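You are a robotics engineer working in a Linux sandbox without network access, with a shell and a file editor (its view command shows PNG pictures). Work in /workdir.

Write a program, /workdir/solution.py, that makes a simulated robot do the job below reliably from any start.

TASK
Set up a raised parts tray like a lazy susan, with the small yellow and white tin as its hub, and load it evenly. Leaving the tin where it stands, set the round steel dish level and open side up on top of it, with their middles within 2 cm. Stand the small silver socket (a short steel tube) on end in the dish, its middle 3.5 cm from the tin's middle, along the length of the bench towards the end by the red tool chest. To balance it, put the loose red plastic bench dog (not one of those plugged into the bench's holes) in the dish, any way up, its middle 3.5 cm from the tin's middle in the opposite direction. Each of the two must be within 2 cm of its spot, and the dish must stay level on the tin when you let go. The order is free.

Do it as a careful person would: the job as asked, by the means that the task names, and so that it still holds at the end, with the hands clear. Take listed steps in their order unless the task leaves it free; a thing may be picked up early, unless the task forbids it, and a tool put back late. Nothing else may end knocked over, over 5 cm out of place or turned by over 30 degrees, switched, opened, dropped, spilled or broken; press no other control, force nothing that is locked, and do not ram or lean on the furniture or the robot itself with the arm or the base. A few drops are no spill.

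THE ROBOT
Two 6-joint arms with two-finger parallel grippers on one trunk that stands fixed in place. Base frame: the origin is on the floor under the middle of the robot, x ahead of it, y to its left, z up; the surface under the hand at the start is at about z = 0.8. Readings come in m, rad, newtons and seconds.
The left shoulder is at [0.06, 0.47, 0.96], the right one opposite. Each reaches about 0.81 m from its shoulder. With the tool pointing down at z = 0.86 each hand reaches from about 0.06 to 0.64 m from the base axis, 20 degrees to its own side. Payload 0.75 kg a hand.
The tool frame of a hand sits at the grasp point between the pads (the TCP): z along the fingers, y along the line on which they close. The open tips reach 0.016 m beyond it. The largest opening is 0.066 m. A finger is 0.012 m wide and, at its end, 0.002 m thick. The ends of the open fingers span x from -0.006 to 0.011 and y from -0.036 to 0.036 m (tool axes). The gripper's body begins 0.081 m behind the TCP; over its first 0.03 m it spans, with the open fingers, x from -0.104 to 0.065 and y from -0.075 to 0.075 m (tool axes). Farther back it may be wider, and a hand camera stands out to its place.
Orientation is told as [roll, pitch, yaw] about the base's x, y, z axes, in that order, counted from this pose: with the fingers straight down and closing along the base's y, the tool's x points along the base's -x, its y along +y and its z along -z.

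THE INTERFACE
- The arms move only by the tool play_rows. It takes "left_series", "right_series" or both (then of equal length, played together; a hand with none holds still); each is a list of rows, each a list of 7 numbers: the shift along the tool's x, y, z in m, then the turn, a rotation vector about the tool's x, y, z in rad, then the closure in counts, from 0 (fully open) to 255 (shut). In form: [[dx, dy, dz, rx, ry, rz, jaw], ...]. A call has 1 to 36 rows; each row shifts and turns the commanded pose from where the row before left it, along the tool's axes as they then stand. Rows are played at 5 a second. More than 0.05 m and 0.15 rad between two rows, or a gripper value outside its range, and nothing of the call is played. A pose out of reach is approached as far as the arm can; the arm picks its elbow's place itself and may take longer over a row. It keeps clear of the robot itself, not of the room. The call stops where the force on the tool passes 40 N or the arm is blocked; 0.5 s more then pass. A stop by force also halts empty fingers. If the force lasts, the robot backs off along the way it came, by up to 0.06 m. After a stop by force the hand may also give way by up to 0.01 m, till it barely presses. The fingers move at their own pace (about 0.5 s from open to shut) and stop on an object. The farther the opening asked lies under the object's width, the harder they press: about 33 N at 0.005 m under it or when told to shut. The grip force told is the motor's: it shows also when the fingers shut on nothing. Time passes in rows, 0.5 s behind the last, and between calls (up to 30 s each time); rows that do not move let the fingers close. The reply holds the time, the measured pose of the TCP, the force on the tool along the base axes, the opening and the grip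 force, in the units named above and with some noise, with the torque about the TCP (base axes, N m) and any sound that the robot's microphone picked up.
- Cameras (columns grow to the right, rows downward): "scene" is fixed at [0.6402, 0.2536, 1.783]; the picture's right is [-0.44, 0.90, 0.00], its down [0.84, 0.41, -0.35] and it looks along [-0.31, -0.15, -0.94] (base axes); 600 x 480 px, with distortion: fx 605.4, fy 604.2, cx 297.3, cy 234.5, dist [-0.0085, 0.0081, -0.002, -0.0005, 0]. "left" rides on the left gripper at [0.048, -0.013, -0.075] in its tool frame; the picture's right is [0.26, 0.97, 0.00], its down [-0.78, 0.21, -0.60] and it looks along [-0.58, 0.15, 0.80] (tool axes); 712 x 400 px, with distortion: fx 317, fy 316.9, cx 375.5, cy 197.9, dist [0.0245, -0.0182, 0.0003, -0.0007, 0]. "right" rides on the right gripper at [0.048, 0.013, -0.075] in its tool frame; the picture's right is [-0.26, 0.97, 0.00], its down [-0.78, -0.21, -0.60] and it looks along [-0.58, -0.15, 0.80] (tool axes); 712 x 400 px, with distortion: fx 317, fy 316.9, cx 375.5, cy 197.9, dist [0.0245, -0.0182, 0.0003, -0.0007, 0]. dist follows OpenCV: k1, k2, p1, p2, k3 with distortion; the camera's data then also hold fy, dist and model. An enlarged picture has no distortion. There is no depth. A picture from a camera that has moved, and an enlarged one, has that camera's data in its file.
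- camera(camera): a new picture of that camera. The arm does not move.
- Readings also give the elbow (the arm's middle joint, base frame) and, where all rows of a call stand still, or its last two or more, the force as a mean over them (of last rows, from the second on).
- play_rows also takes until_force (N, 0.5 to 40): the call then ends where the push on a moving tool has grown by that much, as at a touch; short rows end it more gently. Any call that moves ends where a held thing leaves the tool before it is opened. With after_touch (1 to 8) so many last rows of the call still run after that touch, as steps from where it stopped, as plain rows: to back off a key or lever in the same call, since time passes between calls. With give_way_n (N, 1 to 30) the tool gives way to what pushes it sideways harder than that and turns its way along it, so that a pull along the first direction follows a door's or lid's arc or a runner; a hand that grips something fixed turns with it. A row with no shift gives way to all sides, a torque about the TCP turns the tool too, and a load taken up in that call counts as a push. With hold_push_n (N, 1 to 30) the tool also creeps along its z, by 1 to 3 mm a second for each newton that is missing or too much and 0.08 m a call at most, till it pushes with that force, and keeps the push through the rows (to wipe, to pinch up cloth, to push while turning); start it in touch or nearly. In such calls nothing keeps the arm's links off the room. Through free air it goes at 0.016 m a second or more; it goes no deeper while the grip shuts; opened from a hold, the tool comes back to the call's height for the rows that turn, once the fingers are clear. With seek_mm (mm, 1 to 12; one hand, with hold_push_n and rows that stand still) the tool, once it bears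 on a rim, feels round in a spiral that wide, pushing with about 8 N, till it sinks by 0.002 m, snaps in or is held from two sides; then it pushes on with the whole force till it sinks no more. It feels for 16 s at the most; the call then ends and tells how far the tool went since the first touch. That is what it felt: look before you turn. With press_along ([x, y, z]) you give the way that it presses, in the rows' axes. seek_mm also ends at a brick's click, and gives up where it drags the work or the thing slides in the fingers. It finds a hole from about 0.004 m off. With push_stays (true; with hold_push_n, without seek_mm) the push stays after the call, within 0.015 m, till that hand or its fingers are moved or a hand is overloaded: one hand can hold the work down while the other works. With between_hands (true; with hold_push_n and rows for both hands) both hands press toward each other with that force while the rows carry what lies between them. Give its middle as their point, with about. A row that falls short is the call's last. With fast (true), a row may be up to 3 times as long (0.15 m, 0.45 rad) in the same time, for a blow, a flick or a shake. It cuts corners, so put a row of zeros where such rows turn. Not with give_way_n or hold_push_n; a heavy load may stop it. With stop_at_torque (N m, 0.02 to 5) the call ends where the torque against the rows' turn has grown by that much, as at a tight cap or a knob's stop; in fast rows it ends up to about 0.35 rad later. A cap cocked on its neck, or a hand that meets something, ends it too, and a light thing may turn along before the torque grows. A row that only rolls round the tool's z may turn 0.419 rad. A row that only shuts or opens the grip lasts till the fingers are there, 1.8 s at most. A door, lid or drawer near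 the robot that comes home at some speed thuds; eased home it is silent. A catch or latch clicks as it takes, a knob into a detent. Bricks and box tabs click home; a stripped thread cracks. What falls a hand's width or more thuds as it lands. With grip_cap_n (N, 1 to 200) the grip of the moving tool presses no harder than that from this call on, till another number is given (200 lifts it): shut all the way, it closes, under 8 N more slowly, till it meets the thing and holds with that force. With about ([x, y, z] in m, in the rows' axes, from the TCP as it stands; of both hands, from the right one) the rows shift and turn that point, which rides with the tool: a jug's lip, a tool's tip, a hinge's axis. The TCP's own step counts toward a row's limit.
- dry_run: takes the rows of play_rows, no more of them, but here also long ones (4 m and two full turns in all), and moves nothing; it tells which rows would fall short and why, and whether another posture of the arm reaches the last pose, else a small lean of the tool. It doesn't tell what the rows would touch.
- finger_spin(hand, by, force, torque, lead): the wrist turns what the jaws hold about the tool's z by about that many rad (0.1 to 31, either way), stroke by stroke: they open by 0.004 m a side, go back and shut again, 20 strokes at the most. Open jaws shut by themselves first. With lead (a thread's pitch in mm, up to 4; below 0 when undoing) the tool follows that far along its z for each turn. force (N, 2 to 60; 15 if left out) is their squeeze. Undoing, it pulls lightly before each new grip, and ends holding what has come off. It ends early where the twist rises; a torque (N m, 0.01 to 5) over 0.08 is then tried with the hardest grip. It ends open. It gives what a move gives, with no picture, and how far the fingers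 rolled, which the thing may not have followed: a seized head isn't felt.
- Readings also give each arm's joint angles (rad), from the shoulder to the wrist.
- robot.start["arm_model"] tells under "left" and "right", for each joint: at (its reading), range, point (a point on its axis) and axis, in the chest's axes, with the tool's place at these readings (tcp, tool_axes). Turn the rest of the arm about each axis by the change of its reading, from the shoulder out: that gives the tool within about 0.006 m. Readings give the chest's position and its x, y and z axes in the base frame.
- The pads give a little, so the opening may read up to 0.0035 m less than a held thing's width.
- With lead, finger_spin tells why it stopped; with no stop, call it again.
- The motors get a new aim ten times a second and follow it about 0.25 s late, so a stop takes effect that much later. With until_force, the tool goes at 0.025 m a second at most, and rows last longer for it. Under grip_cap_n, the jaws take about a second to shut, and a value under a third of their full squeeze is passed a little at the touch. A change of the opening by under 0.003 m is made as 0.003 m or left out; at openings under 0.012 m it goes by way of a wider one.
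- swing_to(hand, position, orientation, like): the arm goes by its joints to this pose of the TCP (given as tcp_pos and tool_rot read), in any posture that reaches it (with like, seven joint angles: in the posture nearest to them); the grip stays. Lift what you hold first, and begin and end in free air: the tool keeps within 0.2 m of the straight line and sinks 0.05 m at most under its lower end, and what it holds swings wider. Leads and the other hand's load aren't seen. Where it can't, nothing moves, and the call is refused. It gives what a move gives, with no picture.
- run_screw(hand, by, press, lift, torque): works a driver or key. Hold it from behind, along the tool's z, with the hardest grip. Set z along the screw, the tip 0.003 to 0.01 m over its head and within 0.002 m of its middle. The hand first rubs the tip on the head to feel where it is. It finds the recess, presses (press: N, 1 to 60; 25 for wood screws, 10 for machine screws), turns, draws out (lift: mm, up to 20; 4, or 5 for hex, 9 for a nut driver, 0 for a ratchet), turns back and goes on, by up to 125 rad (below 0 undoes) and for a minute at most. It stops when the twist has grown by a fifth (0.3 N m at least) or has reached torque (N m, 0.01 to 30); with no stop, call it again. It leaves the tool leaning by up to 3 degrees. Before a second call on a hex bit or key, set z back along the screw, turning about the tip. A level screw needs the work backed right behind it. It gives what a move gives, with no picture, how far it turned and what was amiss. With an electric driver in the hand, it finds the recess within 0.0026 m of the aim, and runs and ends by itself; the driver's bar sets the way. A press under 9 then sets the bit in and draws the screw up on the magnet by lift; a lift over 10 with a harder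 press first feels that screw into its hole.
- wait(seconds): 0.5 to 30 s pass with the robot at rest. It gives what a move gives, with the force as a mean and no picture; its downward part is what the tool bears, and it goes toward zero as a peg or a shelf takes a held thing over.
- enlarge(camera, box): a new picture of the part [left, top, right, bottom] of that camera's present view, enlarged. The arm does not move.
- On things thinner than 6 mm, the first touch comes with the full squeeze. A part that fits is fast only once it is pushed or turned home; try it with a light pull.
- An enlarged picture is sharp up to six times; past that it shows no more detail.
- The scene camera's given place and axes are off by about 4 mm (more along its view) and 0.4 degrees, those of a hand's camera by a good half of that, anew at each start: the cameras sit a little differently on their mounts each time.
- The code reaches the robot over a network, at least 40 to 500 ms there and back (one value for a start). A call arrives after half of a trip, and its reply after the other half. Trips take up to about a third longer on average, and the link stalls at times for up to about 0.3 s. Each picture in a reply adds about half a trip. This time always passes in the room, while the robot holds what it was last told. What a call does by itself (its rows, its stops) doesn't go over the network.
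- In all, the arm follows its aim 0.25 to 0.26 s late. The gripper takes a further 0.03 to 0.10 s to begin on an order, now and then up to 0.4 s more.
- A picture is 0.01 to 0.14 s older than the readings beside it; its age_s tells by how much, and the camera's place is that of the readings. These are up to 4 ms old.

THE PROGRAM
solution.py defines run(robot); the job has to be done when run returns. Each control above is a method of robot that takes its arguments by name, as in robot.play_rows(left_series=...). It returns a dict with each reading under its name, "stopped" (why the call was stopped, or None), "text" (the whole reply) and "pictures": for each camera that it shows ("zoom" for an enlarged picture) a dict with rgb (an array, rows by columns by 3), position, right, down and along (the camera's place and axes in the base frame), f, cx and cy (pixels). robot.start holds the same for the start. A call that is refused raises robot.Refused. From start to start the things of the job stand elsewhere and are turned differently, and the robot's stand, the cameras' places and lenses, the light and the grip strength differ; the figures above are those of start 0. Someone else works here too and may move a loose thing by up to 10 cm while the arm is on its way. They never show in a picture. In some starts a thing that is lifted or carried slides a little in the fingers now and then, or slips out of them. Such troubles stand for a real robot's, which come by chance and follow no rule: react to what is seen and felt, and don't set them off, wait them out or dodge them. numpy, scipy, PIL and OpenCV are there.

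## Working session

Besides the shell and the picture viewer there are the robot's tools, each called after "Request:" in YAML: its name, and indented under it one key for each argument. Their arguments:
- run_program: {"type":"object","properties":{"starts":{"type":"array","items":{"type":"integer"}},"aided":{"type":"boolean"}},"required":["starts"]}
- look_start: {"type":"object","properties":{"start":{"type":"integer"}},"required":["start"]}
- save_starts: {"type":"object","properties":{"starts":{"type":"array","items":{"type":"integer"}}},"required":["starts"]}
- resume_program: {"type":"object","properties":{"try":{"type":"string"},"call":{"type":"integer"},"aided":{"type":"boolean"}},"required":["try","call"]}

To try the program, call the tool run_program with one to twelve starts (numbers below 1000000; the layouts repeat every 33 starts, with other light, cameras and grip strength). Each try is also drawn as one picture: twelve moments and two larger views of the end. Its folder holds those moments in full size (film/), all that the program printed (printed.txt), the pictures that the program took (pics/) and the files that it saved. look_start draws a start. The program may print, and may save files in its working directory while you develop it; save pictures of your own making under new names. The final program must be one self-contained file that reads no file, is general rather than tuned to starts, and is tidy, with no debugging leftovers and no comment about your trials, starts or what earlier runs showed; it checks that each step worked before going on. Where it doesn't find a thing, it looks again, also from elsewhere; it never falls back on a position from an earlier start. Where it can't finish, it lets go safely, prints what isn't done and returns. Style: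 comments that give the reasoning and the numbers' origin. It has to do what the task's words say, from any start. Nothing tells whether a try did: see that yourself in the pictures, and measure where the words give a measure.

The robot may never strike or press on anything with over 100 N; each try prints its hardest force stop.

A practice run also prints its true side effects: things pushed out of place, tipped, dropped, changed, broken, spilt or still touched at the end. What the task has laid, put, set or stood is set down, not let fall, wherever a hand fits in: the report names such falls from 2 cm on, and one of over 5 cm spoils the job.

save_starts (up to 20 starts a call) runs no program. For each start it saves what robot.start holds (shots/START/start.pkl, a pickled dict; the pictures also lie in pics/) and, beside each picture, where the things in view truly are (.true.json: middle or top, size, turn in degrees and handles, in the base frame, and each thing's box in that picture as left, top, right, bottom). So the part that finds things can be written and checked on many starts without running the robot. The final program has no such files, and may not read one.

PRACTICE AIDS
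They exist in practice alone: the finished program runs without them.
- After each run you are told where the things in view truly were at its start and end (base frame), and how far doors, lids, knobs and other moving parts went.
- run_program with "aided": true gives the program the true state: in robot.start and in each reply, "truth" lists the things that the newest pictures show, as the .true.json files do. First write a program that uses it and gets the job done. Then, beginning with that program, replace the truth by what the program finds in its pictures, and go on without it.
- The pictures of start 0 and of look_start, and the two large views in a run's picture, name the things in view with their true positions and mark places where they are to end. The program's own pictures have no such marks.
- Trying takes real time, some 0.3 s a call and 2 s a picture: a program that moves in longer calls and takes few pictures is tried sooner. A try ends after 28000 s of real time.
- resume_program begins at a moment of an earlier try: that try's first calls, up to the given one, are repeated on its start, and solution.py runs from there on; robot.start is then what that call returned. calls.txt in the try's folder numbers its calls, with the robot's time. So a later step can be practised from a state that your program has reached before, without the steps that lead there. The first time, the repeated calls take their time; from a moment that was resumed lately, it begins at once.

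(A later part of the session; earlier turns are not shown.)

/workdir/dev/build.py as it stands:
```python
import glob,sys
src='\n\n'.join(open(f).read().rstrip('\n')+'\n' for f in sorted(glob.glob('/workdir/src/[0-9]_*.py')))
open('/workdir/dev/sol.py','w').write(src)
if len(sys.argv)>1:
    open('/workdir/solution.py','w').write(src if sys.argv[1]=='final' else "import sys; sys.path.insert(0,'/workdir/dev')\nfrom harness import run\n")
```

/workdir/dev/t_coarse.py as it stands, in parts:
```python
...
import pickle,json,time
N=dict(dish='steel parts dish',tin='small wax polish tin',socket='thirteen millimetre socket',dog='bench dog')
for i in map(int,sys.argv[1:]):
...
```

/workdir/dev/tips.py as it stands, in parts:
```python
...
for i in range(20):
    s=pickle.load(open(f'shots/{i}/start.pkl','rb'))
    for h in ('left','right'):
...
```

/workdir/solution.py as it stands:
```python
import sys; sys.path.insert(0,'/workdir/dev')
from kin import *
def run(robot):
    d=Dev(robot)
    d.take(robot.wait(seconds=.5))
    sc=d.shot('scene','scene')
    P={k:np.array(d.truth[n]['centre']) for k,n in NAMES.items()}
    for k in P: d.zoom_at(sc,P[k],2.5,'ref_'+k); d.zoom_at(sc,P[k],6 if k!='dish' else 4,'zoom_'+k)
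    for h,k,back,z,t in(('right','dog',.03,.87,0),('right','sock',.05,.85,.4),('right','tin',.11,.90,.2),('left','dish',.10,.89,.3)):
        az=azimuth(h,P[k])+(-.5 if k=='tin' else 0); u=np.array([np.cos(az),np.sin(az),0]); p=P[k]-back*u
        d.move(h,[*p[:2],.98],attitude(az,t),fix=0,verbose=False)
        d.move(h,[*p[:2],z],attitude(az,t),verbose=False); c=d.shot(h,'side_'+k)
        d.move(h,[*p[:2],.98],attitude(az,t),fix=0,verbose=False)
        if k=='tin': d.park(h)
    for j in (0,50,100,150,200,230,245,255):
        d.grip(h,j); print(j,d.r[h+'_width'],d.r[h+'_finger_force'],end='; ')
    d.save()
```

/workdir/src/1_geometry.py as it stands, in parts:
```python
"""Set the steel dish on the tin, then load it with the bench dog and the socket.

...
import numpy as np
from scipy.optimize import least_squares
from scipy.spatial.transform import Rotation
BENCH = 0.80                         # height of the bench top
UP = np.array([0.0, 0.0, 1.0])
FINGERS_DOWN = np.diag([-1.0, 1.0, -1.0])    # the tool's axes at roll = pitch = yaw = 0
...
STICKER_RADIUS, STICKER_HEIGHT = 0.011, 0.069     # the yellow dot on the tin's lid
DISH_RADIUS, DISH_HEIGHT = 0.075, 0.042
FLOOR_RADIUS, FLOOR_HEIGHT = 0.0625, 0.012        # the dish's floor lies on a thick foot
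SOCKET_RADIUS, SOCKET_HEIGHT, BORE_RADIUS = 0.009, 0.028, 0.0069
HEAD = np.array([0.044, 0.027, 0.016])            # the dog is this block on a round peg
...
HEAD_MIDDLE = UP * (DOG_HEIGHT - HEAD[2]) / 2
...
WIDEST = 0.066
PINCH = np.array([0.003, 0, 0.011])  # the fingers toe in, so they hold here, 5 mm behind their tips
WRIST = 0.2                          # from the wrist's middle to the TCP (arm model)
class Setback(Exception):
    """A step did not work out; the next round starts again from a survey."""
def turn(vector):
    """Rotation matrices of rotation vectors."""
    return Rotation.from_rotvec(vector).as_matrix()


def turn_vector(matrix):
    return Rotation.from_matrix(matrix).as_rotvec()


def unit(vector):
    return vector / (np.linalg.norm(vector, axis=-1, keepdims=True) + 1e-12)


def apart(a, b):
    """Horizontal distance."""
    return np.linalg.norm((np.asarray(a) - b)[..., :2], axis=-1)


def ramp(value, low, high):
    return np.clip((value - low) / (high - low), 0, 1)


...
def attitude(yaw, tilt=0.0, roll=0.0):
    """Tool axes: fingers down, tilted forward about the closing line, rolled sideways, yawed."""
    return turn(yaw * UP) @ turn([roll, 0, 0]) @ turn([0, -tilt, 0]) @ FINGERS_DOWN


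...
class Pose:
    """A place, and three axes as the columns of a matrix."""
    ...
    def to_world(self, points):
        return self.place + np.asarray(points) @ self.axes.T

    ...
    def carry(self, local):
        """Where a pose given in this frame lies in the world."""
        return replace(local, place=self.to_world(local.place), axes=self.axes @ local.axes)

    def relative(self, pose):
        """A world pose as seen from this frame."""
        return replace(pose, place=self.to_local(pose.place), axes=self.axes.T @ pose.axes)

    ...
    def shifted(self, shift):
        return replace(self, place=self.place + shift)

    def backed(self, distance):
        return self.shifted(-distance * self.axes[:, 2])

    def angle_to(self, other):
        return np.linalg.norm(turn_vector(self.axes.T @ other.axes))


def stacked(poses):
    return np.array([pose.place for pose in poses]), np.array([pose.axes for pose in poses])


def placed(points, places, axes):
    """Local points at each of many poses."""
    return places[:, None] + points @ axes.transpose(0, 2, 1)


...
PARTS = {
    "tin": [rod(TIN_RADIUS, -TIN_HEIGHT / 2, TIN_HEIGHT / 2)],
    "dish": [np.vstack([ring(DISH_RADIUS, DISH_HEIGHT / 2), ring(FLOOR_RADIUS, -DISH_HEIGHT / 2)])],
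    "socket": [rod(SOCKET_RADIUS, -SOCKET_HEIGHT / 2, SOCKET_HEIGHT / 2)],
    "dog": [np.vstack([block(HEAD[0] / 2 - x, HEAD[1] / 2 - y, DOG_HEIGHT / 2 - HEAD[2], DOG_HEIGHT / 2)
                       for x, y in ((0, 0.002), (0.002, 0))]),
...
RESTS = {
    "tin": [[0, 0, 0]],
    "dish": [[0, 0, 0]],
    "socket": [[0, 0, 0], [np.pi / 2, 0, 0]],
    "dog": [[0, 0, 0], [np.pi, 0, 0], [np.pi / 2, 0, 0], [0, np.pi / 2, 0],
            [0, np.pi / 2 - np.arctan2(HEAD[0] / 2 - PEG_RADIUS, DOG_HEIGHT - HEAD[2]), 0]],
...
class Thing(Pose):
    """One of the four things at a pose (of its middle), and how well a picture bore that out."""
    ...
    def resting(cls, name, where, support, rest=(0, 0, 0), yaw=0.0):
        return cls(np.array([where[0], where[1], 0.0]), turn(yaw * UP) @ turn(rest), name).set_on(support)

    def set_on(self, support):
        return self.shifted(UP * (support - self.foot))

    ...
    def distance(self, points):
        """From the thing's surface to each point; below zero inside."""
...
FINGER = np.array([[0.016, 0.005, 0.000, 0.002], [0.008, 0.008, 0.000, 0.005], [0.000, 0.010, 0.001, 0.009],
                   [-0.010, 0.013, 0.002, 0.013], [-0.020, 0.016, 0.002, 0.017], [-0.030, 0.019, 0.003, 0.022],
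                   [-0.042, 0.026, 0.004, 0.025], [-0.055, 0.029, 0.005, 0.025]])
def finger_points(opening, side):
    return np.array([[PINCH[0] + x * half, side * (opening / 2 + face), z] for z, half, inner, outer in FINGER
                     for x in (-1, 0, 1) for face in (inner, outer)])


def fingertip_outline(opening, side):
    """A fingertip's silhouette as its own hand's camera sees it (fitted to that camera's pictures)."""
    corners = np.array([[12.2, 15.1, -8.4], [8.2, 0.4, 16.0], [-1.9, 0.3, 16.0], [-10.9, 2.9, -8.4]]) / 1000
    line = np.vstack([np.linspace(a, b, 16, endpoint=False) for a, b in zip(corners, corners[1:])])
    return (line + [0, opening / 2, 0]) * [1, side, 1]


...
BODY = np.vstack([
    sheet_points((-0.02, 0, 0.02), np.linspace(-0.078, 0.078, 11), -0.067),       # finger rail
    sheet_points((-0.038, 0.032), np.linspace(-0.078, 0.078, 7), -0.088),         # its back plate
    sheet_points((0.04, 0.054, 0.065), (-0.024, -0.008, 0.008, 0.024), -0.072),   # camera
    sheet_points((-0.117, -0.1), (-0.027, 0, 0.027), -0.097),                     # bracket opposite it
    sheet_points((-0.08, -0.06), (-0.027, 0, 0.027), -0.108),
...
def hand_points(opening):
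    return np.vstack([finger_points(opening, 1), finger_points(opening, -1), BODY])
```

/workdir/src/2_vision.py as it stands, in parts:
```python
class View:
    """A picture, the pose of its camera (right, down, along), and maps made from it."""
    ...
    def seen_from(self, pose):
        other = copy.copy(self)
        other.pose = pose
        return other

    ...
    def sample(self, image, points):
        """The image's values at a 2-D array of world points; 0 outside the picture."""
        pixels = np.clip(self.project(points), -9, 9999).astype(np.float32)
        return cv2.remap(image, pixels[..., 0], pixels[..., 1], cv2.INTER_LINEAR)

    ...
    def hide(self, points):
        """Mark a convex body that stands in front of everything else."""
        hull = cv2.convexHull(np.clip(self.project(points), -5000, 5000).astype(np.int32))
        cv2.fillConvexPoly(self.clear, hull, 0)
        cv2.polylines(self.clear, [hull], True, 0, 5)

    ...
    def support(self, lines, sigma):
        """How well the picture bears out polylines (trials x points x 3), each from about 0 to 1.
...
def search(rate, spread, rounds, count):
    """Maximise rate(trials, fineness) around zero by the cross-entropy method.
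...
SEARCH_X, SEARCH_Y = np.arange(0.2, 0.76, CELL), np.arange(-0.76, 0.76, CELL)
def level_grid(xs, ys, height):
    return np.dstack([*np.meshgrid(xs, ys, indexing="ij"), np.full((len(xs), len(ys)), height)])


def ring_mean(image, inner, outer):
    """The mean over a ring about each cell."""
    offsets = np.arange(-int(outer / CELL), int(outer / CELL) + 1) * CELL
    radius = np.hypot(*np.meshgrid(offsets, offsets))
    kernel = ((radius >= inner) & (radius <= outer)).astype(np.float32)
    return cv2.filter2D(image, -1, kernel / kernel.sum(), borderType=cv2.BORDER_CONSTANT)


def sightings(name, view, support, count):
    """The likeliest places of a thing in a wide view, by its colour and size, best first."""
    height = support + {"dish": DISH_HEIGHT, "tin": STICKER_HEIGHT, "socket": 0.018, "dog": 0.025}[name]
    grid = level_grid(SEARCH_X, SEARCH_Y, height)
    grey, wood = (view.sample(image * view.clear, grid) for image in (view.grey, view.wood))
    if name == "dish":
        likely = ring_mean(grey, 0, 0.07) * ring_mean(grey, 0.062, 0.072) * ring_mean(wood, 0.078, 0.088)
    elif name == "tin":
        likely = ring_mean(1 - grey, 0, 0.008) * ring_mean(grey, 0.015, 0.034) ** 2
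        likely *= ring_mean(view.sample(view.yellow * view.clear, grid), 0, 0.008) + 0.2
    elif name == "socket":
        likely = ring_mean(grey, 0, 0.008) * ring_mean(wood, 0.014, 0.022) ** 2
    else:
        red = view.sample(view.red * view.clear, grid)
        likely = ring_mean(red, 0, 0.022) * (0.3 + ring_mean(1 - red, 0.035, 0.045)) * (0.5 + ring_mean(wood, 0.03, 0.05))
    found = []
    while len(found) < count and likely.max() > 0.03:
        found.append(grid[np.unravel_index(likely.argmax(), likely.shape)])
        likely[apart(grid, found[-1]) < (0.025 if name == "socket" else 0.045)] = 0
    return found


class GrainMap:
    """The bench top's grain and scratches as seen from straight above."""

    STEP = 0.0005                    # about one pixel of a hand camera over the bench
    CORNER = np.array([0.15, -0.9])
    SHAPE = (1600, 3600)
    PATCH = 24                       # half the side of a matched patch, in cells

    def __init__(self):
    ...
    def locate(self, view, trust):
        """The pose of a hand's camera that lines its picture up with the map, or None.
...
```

```bash
cd /workdir && sed -i 's/^from scipy.optimize import least_squares/from scipy.optimize import approx_fprime, least_squares/' src/1_geometry.py && cat > src/3_arm.py <<'EOF'
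class Hand:
    """One arm: its geometry, its moves, and its camera.

    Its six angles are the azimuth, the upper arm's lean from the vertical, the elbow's bend,
    the forearm's roll, the wrist's pitch and the tool's spin. Angles are those that the
    motors read; poses are true ones, in the map's frame.
    """

    # Friction and weight make each joint trail its command by this much, moving forward
    # and moving back. These are the least values measured, so that no move overshoots.
    TRAIL_FORWARD = np.array([3, 5, 5, 3, 5, 3]) / 1000
    TRAIL_BACK = np.array([-3, -24, -10, -3, -3, -3]) / 1000
    # The arm's errors are an offset of each joint and a shift of the map against the base.
    # How large they may be at first, and how much they may change from look to look:
    FIRST_DOUBT = np.array([20, 15, 15, 50, 30, 50, 10, 10, 4]) / 1000
    DRIFT = np.array([2, 2, 2, 5, 5, 5, 0.5, 0.5, 0.5]) / 1000

    def __init__(self, robot, side, grain):
        self.robot, self.side, self.grain = robot, side, grain
        points = np.array(robot.start["arm_model"][side]["point"]) + robot.start["chest position"]
        self.shoulder = points[1]
        self.upper, self.fore = np.linalg.norm(points[[3, 5]] - points[[1, 3]], axis=1)
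        self.errors, self.doubt = np.zeros(9), np.diag(self.FIRST_DOUBT ** 2)
        self.located = False             # whether the last look was matched to the map
        self.trail = np.zeros(6)         # command minus reading
        self.jaw = 0
        self.held = None                 # the thing in the fingers, in the tool's frame
        self.take(robot.start)

        # The camera sits some 2 mm off its given place; the fingertips in its picture tell how.
        view = View(robot.start["pictures"][side])
        self.given_mount = self.forward(self.joints).relative(view.pose)
        view = view.seen_from(self.given_mount)
        tips = [fingertip_outline(self.opening, finger) for finger in (1, -1)]
        shift, fit = search(lambda shifts, fineness: np.mean(
            [view.support(tip + shifts[:, None], 4 ** (1 - fineness))[0] for tip in tips], 0), np.full(3, 0.003), 12, 600)
        self.mount = self.given_mount.shifted(-shift * (fit > 0.45))

    def take(self, reply):
        axes = Rotation.from_euler("xyz", reply[self.side + "_tool_rot"]).as_matrix() @ FINGERS_DOWN
        self.joints = self.inverse([Pose(np.array(reply[self.side + "_tcp_pos"], float), axes)])[0]
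        self.opening = reply[self.side + "_width"]
        self.squeeze = reply[self.side + "_finger_force"]

    def forward(self, angles):
        """The tool's pose for a flawless arm."""
        upper, fore = Rotation.from_euler("ZY", [angles[:2], [angles[0], angles[1] + angles[2]]]).as_matrix()
        axes = fore @ Rotation.from_euler("ZYZ", angles[3:]).as_matrix()
        return Pose(self.shoulder + self.upper * upper[:, 2] + self.fore * fore[:, 2] + WRIST * axes[:, 2], axes)

    def inverse(self, poses, shift=0):
        """A flawless arm's angles for each pose; its elbow is straight for those out of reach."""
        places, axes = stacked(poses)
        wrist = places - shift - WRIST * axes[:, :, 2] - self.shoulder
        azimuth = np.arctan2(wrist[:, 1], wrist[:, 0])
        bend = np.arccos(np.clip((np.sum(wrist ** 2, 1) - self.upper ** 2 - self.fore ** 2)
                                 / (2 * self.upper * self.fore), -1, 1))
        lean = (np.arctan2(apart(wrist, 0), wrist[:, 2])
                - np.arctan2(self.fore * np.sin(bend), self.upper + self.fore * np.cos(bend)))
        forearm = Rotation.from_euler("ZY", np.stack([azimuth, lean + bend], -1))
        return np.column_stack([azimuth, lean, bend, (forearm.inv() * Rotation.from_matrix(axes)).as_euler("ZYZ")])

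    def pose_with(self, errors):
        return self.forward(self.joints + errors[:6]).shifted(errors[6:])

    @property
    def pose(self):
        return self.pose_with(self.errors)

    def angles(self, poses):
        return self.inverse(poses, self.errors[6:]) - self.errors[:6]

    def strain(self, poses):
        """For each pose: 0 in an easy posture, rising to 1 at the edge of what the arm can do.

        The edges are the joints' ranges, and a straight elbow or wrist, near which the arm sticks.
        """
        _, lean, bend, roll, pitch, spin = self.angles(poses).T
        return np.max([0 * lean, (lean - 1.2) / 0.2, (0.75 - bend) / 0.45, (bend - 2.5) / 0.3, (np.abs(roll) - 0.9) / 0.8,
                       (0.6 - pitch) / 0.35, (pitch - 1.9) / 0.25, (np.abs(spin) - 2.2) / 0.7], 0)

    def play(self, rows):
        """Play rows; a stop by force, a blocked arm or a lost load ends the step."""
        for first in range(0, len(rows), 36):
            reply = self.robot.play_rows(**{self.side + "_series": rows[first:first + 36]})
            self.take(reply)
            if reply["stopped"]:
                self.trail = np.zeros(6)
                raise Setback(f"the {self.side} arm was stopped: {reply['stopped']}")

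    def follow(self, poses, speed):
        """Go through poses at about this speed, commanding each joint ahead by what it trails."""
        now = self.joints
        aim, rows = self.forward(now + self.trail), []
        for angles in self.angles(poses):
            # A joint is only pushed through its friction where it has to move by more than 1.5 mrad.
            self.trail = np.select([angles - now > 0.0015, angles - now < -0.0015],
                                   [np.maximum(self.trail, self.TRAIL_FORWARD), np.minimum(self.trail, self.TRAIL_BACK)],
                                   self.trail)
            goal = self.forward(angles + self.trail)
            shift, twist = goal.place - aim.place, turn_vector(aim.axes.T @ goal.axes)
            way = np.linalg.norm(self.forward(angles).place - self.forward(now).place)
            count = int(max(way / (0.2 * speed), np.linalg.norm(shift) / 0.048, np.linalg.norm(twist) / 0.145)) + 1
            rows += [[*map(float, shift @ aim.axes @ turn(twist * k / count) / count), *map(float, twist / count), self.jaw]
                     for k in range(count)]
            aim, now = goal, angles
        self.play(rows)
        self.trail = np.clip(now + self.trail - self.joints, 2.5 * self.TRAIL_BACK, 2.5 * self.TRAIL_FORWARD + 0.01)

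    def move(self, goal, speed=0.08, within=0.001):
        """A short straight move, made good until the readings are within so much of the goal."""
        for _ in range(4):
            self.follow([goal], speed)
            if np.linalg.norm(self.pose.place - goal.place) < within and self.pose.angle_to(goal) < 15 * within:
                return

    def set_opening(self, opening, step=WIDEST):
        """Open or close the fingers by no more than step a row; the opening is linear in the counts."""
        count = int(abs(opening - self.opening) / step) + 1
        jaws = np.rint(255 * (1 - np.linspace(self.opening, opening, count + 1)[1:] / WIDEST)).clip(0, 255)
        self.jaw = int(jaws[-1])
        self.play([[0, 0, 0, 0, 0, 0, int(jaw)] for jaw in jaws])

    def look(self):
        """A picture; where its wood matches the map, it also corrects the arm's pose."""
        view = View(self.robot.camera(camera=self.side)["pictures"][self.side])
        self.joints = self.inverse([view.pose.carry(self.given_mount.inverse())])[0]
        view.pose = self.mount
        for finger in (1, -1):
            view.hide(np.vstack([finger_points(self.opening, finger), fingertip_outline(self.opening, finger)]))
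        view.pose = self.pose.carry(self.mount)
        if self.held:
            view.cover(self.pose.carry(self.held))
        # The pose is known to a degree or so once the arm was located, and to 6 degrees before.
        camera = self.grain.locate(view, (0.02, 0.004)) if self.located else None
        for spin in (0, -0.06, 0.06, -0.12, 0.12):
            if camera is None:
                guess = self.pose.carry(Pose(np.zeros(3), turn(spin * UP))).carry(self.mount)
                camera = self.grain.locate(view.seen_from(guess), (0.06, 0.02))
        self.located = camera is not None
        if self.located:
            view.pose = camera
            self.correct(camera.carry(self.mount.inverse()))
        return view

    def correct(self, true):
        """Share a measured pose out among the arm's errors (a step of a Kalman filter)."""
        def misses(errors):
            pose = self.pose_with(errors)
            return np.r_[pose.place - true.place, WRIST * turn_vector(pose.axes @ true.axes.T)]

        self.doubt = self.doubt + np.diag(self.DRIFT ** 2)
        for _ in range(3):
            slopes = approx_fprime(self.errors, misses, 1e-6)
            gain = self.doubt @ slopes.T @ np.linalg.inv(slopes @ self.doubt @ slopes.T + 1e-8 * np.eye(6))
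            self.errors = self.errors - gain @ misses(self.errors)
        self.doubt -= gain @ slopes @ self.doubt
EOF
python - <<'EOF'
p='/workdir/src/3_arm.py'; s=open(p).read()
s=s.replace('''        if self.held:
            view.cover(self.pose.carry(self.held))
''','')
open(p,'w').write(s)
p='/workdir/src/2_vision.py'; s=open(p).read()
a=s.index('def sightings('); b=s.index('class GrainMap')
s=s[:a]+'''def sightings(name, views, support, count):
    """The likeliest places of a thing in wide views, by its colour and size, best first."""
    height = support + {"dish": DISH_HEIGHT, "tin": STICKER_HEIGHT, "socket": 0.018, "dog": 0.025}[name]
    grid = level_grid(SEARCH_X, SEARCH_Y, height)
    maps = sum(view.sample(cv2.merge([view.grey, view.red, view.yellow, np.ones_like(view.clear)]) * view.clear[..., None], grid)
               for view in views)
    grey, red, yellow, shown = cv2.split(maps / np.maximum(maps[..., 3:], 0.5))
    wood = (shown - grey) * (1 - red)
    if name == "dish":
        likely = ring_mean(grey, 0, 0.07) * ring_mean(grey, 0.062, 0.072) * ring_mean(wood, 0.078, 0.088)
    elif name == "tin":
        likely = ring_mean(1 - grey, 0, 0.008) * ring_mean(grey, 0.015, 0.034) ** 2 * (ring_mean(yellow, 0, 0.008) + 0.2)
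    elif name == "socket":
        likely = ring_mean(grey, 0, 0.008) * ring_mean(wood, 0.014, 0.022) ** 2
    else:
        likely = ring_mean(red, 0, 0.022) * (0.3 + ring_mean(1 - red, 0.035, 0.045)) * (0.5 + ring_mean(wood, 0.03, 0.05))
    found = []
    while len(found) < count and likely.max() > 0.03:
        found.append(grid[np.unravel_index(likely.argmax(), likely.shape)])
        likely[apart(grid, found[-1]) < (0.025 if name == "socket" else 0.045)] = 0
    return found


'''+s[b:]
open(p,'w').write(s)
EOF
cat > src/4_plan.py <<'EOF'
YAWS = np.arange(24) * np.pi / 12
WALL_SLOPE = np.arctan2(DISH_RADIUS - 0.002 - FLOOR_RADIUS, DISH_HEIGHT - FLOOR_HEIGHT)
PLAY = 0.024                         # the fingers open this much wider than the thing
HOVER = 0.10                         # an approach begins this far back from the grasp
PLATFORM_FRONT, PLATFORM_TOP = 0.22, 0.85       # the slab that carries the arms


@dataclass
class Grasp:
    tool: Pose
    width: float                     # of the thing between the fingers

    @property
    def opening(self):
        return min(WIDEST, self.width + PLAY)


def grasps(thing):
    """Ways to pinch a thing, at all turns that suit its shape and at several tilts."""
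    def pinch(point, axes, width):
        return Grasp(Pose(point - axes @ PINCH, axes), width)

    if thing.name == "dish":
        # Across the wall and along its slope, with the tips 7 mm above the floor.
        height = FLOOR_HEIGHT + 0.012
        radius = FLOOR_RADIUS + 0.012 * np.tan(WALL_SLOPE)
        return [pinch(thing.place + turn(yaw * UP) @ [0, side * radius, height - DISH_HEIGHT / 2],
                      attitude(yaw, tilt, -side * WALL_SLOPE), 0.002)
                for yaw in YAWS for side in (1, -1) for tilt in np.radians([-15, 0, 15, 30])]
    if thing.name == "socket" and thing.lean < 0.5:
        lines = [(turn(yaw * UP)[:, 1], thing.place, 2 * SOCKET_RADIUS) for yaw in YAWS[:12]]
    elif thing.name == "socket":
        lines = [(np.cross(UP, thing.axes[:, 2]), thing.place + 0.001 * UP, 2 * SOCKET_RADIUS)]
    else:
        head = thing.to_world(HEAD_MIDDLE)
        lines = [(thing.axes[:, 0], head, HEAD[0]), (thing.axes[:, 1], head, HEAD[1])]
    return [pinch(point, attitude(np.arctan2(line[1], line[0]) + half, tilt), width)
            for line, point, width in lines if abs(line[2]) < 0.25
            for half in (-np.pi / 2, np.pi / 2) for tilt in np.radians([-45, -30, -15, 0, 10, 20, 28, 36, 45, 52])]


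def ways_up(name):
    """The thing's own directions that may point up once it is set down."""
    if name == "dish":
        return [UP]
    if name == "socket":
        return [UP, -UP]
    return [turn(half * UP) @ turn(rest).T @ UP for rest in RESTS["dog"] for half in (0, np.pi)]


def set_downs(held, spot, yaws):
    """Tool poses that stand a held thing on a spot, a point on the surface below its middle."""
    tools = []
    for up in {tuple(np.round(up, 6) + 0) for up in ways_up(held.name)}:
        now = FINGERS_DOWN @ held.axes @ up
        if now[2] > np.cos(np.radians(55)):
            level = turn(unit(np.cross(now, UP)) * np.arccos(min(1.0, now[2]))) @ FINGERS_DOWN
            thing = Pose(np.zeros(3), level).carry(held)
            offset = thing.place * [1, 1, 0] + thing.foot * UP
            tools += [Pose(spot - yawed @ offset, yawed @ level) for yawed in turn(np.outer(yaws, UP))]
    return tools


def gaps(points, things):
    """From each point to the nearest of the bench, the robot's platform and these things."""
    platform = np.maximum(points[..., 0] - PLATFORM_FRONT, points[..., 2] - PLATFORM_TOP)
    return np.min([points[..., 2] - BENCH, platform] + [thing.distance(points) for thing in things], 0)


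def pose_costs(hand, tools, opening, things):
    """How awkward it is to work at each pose; infinite if out of reach or without room.

    The costs are in rough units of risk: 1 for the edge of the arm's reach, for a tilt of
    40 degrees, or for a part of the hand that all but touches something.
    """
    strain = np.max([hand.strain([change(tool) for tool in tools]) for change in (
        lambda tool: tool, lambda tool: tool.shifted(0.03 * UP), lambda tool: tool.backed(0.06))], 0)
    costs = np.full(len(tools), np.inf)
    able = np.flatnonzero(strain < 1)
    if len(able):
        places, axes = stacked([tools[i] for i in able])
        points = hand_points(opening)
        room = np.min([gaps(placed(points - back * UP, places, axes), things) for back in (0, 0.015, 0.04)], 0)
        # The hand's body needs 8 mm more than the fingers do, and keeps 45 mm over the bench
        # where it can: the tools that lie about there are lower than that.
        room[:, -len(BODY):] -= 0.008
        low = ramp(placed(BODY, places, axes)[..., 2].min(1), BENCH + 0.045, BENCH + 0.015)
        tight = np.sum(ramp(room, 0.016, 0.002) ** 2, 1) / 12
        tilt = np.arccos(np.clip(-axes[:, 2, 2], -1, 1))
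        costs[able] = np.where(room.min(1) > 0.001, strain[able] ** 2 + (tilt / 0.7) ** 2 + tight + low, np.inf)
    return costs


def route(hand, start, end, held, opening, things):
    """Poses from start to end that rise no more than needed to clear things; None if out of reach.

    Seen from above, the wrist goes straight, which keeps it within reach. The tool's slant
    changes evenly and apart from its yaw, so that a carried thing stays upright.
    """
    ends = []
    for pose, angles in zip((start, end), hand.angles([start, end])):
        _, _, z, w = Rotation.from_matrix(pose.axes @ FINGERS_DOWN).as_quat()
        yaw, near = 2 * np.arctan2(z, w), angles[0] - angles[5]
        yaw = near + (yaw - near + np.pi) % (2 * np.pi) - np.pi          # the way round that the spin allows
        ends.append(np.r_[pose.backed(WRIST).place, yaw, turn_vector(turn(-yaw * UP) @ pose.axes @ FINGERS_DOWN)])
    change = np.abs(ends[1] - ends[0])
    count = int(max(np.linalg.norm(change[:3]) / 0.02, change[3:].sum() / 0.12)) + 2
    way = [Pose(x[:3], turn(x[3] * UP) @ turn(x[4:]) @ FINGERS_DOWN).backed(-WRIST) for x in np.linspace(*ends, count)]

    # The margin is 15 mm for a carried thing, which should stay low, and 25 mm for the hand's body.
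    points = np.vstack([hand_points(opening)] + ([held.to_world(skin(held.name))] if held else []))
    margins = np.full(len(points), 0.015)
    margins[len(FINGER) * 12:len(FINGER) * 12 + len(BODY)] = 0.025
    lifts = np.arange(0, 0.2, 0.01)
    cloud = placed(points, *stacked(way))
    blocked = np.array([(gaps(cloud + lift * UP, things) < margins).any(1) for lift in lifts])
    need = np.max(blocked * (lifts[:, None] + 0.01), 0)
    # Rise a step early and sink a step late, and by no more than 3 cm a step.
    steps = np.abs(np.arange(count) - np.arange(count)[:, None])
    need = np.max(need - 0.03 * np.maximum(steps - 1, 0), 1)
    poses = [pose.shifted(lift * UP) for pose, lift in zip(way, need)] + [end]
    return poses if hand.strain(poses[1:]).max() < 1.15 else None


def skin(name):
    """Points all over a thing, no more than 15 mm or so apart."""
    parts = [np.reshape(part, (2, -1, 3)) for part in PARTS[name]]
    return np.vstack([np.linspace(*part, 4).reshape(-1, 3) for part in parts])


def best_set_down(hand, start, held, opening, spot, things, limit=np.inf):
    """The cheapest tool pose that stands a held thing on a spot, and its cost; (None, inf) if none is under limit."""
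    tools = set_downs(held, spot, YAWS)
    if tools:
        turning = np.abs(hand.angles(tools) - hand.angles([start]))[:, 3:].sum(1)
        costs = pose_costs(hand, tools, opening, things) + 0.05 * turning
        for i in np.argsort(costs)[:3]:
            if costs[i] < limit and route(hand, start, tools[i].shifted(0.02 * UP), held, opening - PLAY, things):
                return tools[i], costs[i]
    return None, np.inf


def grasp_costs(hand, thing, things):
    """A hand's feasible grasps on a thing, as (cost, grasp), cheapest first."""
    options = grasps(thing)
    costs = np.zeros(len(options))
    for opening in {grasp.opening for grasp in options}:
        alike = [i for i, grasp in enumerate(options) if grasp.opening == opening]
        costs[alike] = pose_costs(hand, [options[i].tool for i in alike], opening, things + [thing]) + 10 * opening
    costs += 0.05 * np.abs(hand.angles([grasp.tool for grasp in options]) - hand.joints)[:, 3:].sum(1)
    return [(costs[i], options[i]) for i in np.argsort(costs) if costs[i] < np.inf]


@dataclass
class Plan:
    hand: Hand
    grasp: Grasp
    spot: np.ndarray
    cost: float


def best_plan(hands, thing, spots, things):
    """The cheapest way for one of these hands to take a thing to one of these spots, or None."""
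    best = None
    for hand in hands:
        for cost, grasp in grasp_costs(hand, thing, things):
            for spot in spots:
                limit = (best.cost if best else np.inf) - cost
                if limit > 0:
                    tool, more = best_set_down(hand, grasp.tool.shifted(0.02 * UP), grasp.tool.relative(thing),
                                               grasp.opening, spot, things, limit)
                    if tool:
                        best = Plan(hand, grasp, spot, cost + more)
    return best
EOF
python dev/build.py && cat > dev/t_plan.py <<'EOF'
import sys; sys.path.insert(0,'/workdir/dev')
from sol import *
import pickle,json,time
np.set_printoptions(precision=2,suppress=True,linewidth=160)
N=dict(dish='steel parts dish',tin='small wax polish tin',socket='thirteen millimetre socket',dog='bench dog')
class Fake:
    def __init__(s,start): s.start=start
def desc(h,t):
    q=h.angles([t])[0]; return f'tilt {np.degrees(np.arccos(-t.axes[2,2])):2.0f} spin {q[5]:+.1f} str {h.strain([t])[0]:.1f}'
for i in map(int,sys.argv[1:]):
    s=pickle.load(open(f'shots/{i}/start.pkl','rb')); T={}
    for c in('left','right','scene'): T.update({t['name']:t for t in json.load(open(f'shots/{i}/pics/000_{c}.true.json'))['things']})
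    th={k:Thing.resting(k,T[n]['centre'],BENCH,yaw=np.radians(T[n]['yaw'])) for k,n in N.items() if n in T}
    H=[Hand(Fake(s),h,None) for h in('left','right')]
    o=f'{i:2d}'; t0=time.time()
    for k in('dish','socket','dog'):
        if k not in th: continue
        spot=th['tin'].place*[1,1,0]+[0,{'dish':0,'socket':.035,'dog':-.035}[k],.872+(k!='dish')*FLOOR_HEIGHT]
        others=[t for n,t in th.items() if n!=k]
        p=best_plan(H,th[k],[spot],others)
        if p:
            tool,_=best_set_down(p.hand,p.grasp.tool.shifted(.02*UP),p.grasp.tool.relative(th[k]),p.grasp.opening,spot,others)
            o+=f' | {k} {p.hand.side[0]} {p.cost:.1f} {desc(p.hand,p.grasp.tool)} -> {desc(p.hand,tool)[8:]}'
        else: o+=f' | {k} NONE'
        th[k]=replace(th[k],place=spot).set_on(spot[2])
    print(o,f'{time.time()-t0:.0f}s')
EOF
time python dev/t_plan.py $(seq 0 19)
```

```text
 0 | dish l 0.9 tilt 19 spin -0.8 str 0.0 -> spin -0.2 str 0.0 | socket r 2.7 tilt 28 spin +0.8 str 0.0 -> spin -0.0 str 0.6 | dog r 1.3 tilt 20 spin +0.2 str 0.0 -> spin -0.1 str 0.0 0s
 1 | dish l 0.9 tilt 19 spin -0.8 str 0.0 -> spin -0.5 str 0.0 | socket l 1.7 tilt 20 spin +0.1 str 0.0 -> spin -2.2 str 0.0 | dog r 1.7 tilt 20 spin -0.1 str 0.0 -> spin -0.6 str 0.0 1s
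 2 | dish l 0.9 tilt 19 spin -0.9 str 0.0 -> spin -0.3 str 0.0 | socket r 1.6 tilt 20 spin +0.0 str 0.1 -> spin -0.3 str 0.0 | dog r 0.9 tilt 10 spin +1.7 str 0.0 -> spin -0.3 str 0.0 1s
 3 | dish l 1.0 tilt 19 spin -0.7 str 0.0 -> spin -0.5 str 0.0 | socket r 2.1 tilt 28 spin +0.3 str 0.0 -> spin +0.1 str 0.1 | dog r 2.1 tilt 28 spin -1.4 str 0.0 -> spin -1.0 str 0.0 1s
 4 | dish l 0.9 tilt 19 spin -0.7 str 0.0 -> spin -0.3 str 0.0 | socket r 1.9 tilt 20 spin -0.3 str 0.2 -> spin -0.2 str 0.2 | dog r 1.0 tilt 10 spin -1.2 str 0.0 -> spin -0.6 str 0.0 0s
 5 | dish r 0.9 tilt 19 spin +0.7 str 0.0 -> spin +0.8 str 0.0 | socket r 1.0 tilt  0 spin -0.1 str 0.0 -> spin -0.6 str 0.0 | dog r 0.8 tilt  0 spin +1.7 str 0.0 -> spin +1.9 str 0.0 1s
 6 | dish l 1.7 tilt 24 spin -0.9 str 0.0 -> spin -2.0 str 0.4 | socket r 1.3 tilt 10 spin -0.8 str 0.0 -> spin -0.6 str 0.0 | dog r 0.8 tilt  0 spin +0.4 str 0.0 -> spin -0.6 str 0.0 1s
 7 | dish l 0.9 tilt 19 spin -0.5 str 0.0 -> spin +0.1 str 0.0 | socket r 2.1 tilt 28 spin +0.9 str 0.1 -> spin -0.1 str 0.0 | dog r 1.3 tilt 20 spin -1.4 str 0.0 -> spin -0.8 str 0.0 1s
 8 | dish l 1.0 tilt 19 spin -1.0 str 0.0 -> spin -1.1 str 0.0 | socket r 1.2 tilt 10 spin -0.3 str 0.0 -> spin -0.4 str 0.0 | dog r 0.8 tilt  0 spin +0.8 str 0.0 -> spin +1.9 str 0.0 0s
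 9 | dish l 1.0 tilt 19 spin -0.6 str 0.0 -> spin -0.5 str 0.0 | socket l 3.0 tilt 30 spin +2.6 str 0.7 -> spin +0.7 str 0.0 | dog l 1.7 tilt  0 spin -2.9 str 1.0 -> spin -2.2 str 0.0 1s
10 | dish l 0.9 tilt 19 spin -1.0 str 0.0 -> spin -0.1 str 0.0 | socket r 1.3 tilt 10 spin +0.0 str 0.0 -> spin -0.2 str 0.2 | dog r 0.8 tilt  0 spin -1.1 str 0.0 -> spin -1.0 str 0.0 1s
11 | dish l 1.0 tilt 19 spin -0.8 str 0.0 -> spin -0.7 str 0.0 | socket r 1.2 tilt 10 spin +0.0 str 0.0 -> spin -0.3 str 0.0 | dog r 0.7 tilt  0 spin -0.4 str 0.0 -> spin -0.3 str 0.0 0s
12 | dish r 1.0 tilt 19 spin +1.2 str 0.0 -> spin +1.4 str -0.0 | socket r 1.0 tilt  0 spin +0.1 str 0.0 -> spin -0.8 str 0.0 | dog r 0.7 tilt  0 spin -0.5 str 0.0 -> spin -0.7 str 0.0 1s
13 | dish l 1.0 tilt 19 spin -0.8 str 0.0 -> spin +0.5 str 0.0 | socket r 3.3 tilt 36 spin +1.5 str 0.0 -> spin -0.2 str 0.4 | dog r 2.3 tilt 28 spin -2.0 str 0.0 -> spin -0.6 str 0.2 1s
14 | dish l 1.0 tilt 19 spin -0.6 str 0.0 -> spin +0.0 str 0.0 | socket r 1.8 tilt 20 spin +0.8 str 0.1 -> spin -0.0 str 0.2 | dog r 1.2 tilt 10 spin -0.8 str 0.0 -> spin -0.4 str 0.0 1s
15 | dish r 1.0 tilt 19 spin -0.7 str 0.0 -> spin -0.8 str 0.0 | socket r 1.2 tilt  0 spin -1.9 str 0.0 -> spin -0.8 str 0.0 | dog r 0.8 tilt  0 spin +1.6 str 0.0 -> spin +1.7 str 0.0 0s
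16 | dish l 1.0 tilt 19 spin -0.4 str 0.0 -> spin +0.0 str 0.0 | socket r 2.0 tilt 20 spin -1.1 str 0.0 -> spin -0.0 str 0.3 | dog r 1.0 tilt 10 spin +1.2 str 0.0 -> spin -0.1 str 0.0 0s
17 | dish r 1.0 tilt 19 spin +1.1 str 0.0 -> spin +0.8 str 0.0 | socket r 1.0 tilt  0 spin +0.3 str 0.0 -> spin -0.8 str 0.0 | dog r 1.0 tilt 10 spin -1.0 str 0.0 -> spin -1.1 str 0.0 1s
18 | dish l 1.0 tilt 19 spin -0.4 str 0.0 -> spin +0.4 str 0.0 | socket r 1.0 tilt  0 spin +0.0 str 0.0 -> spin -0.6 str 0.0 | dog r 0.8 tilt  0 spin +1.0 str 0.0 -> spin +2.0 str 0.0 1s
19 | dish l 0.9 tilt 19 spin -0.7 str 0.0 -> spin -0.5 str 0.0 | socket NONE | dog l 1.2 tilt 15 spin +2.3 str 0.2 -> spin +1.0 str 0.0 1s
real	0m19.166s
user	0m18.587s
sys	0m0.532s
```

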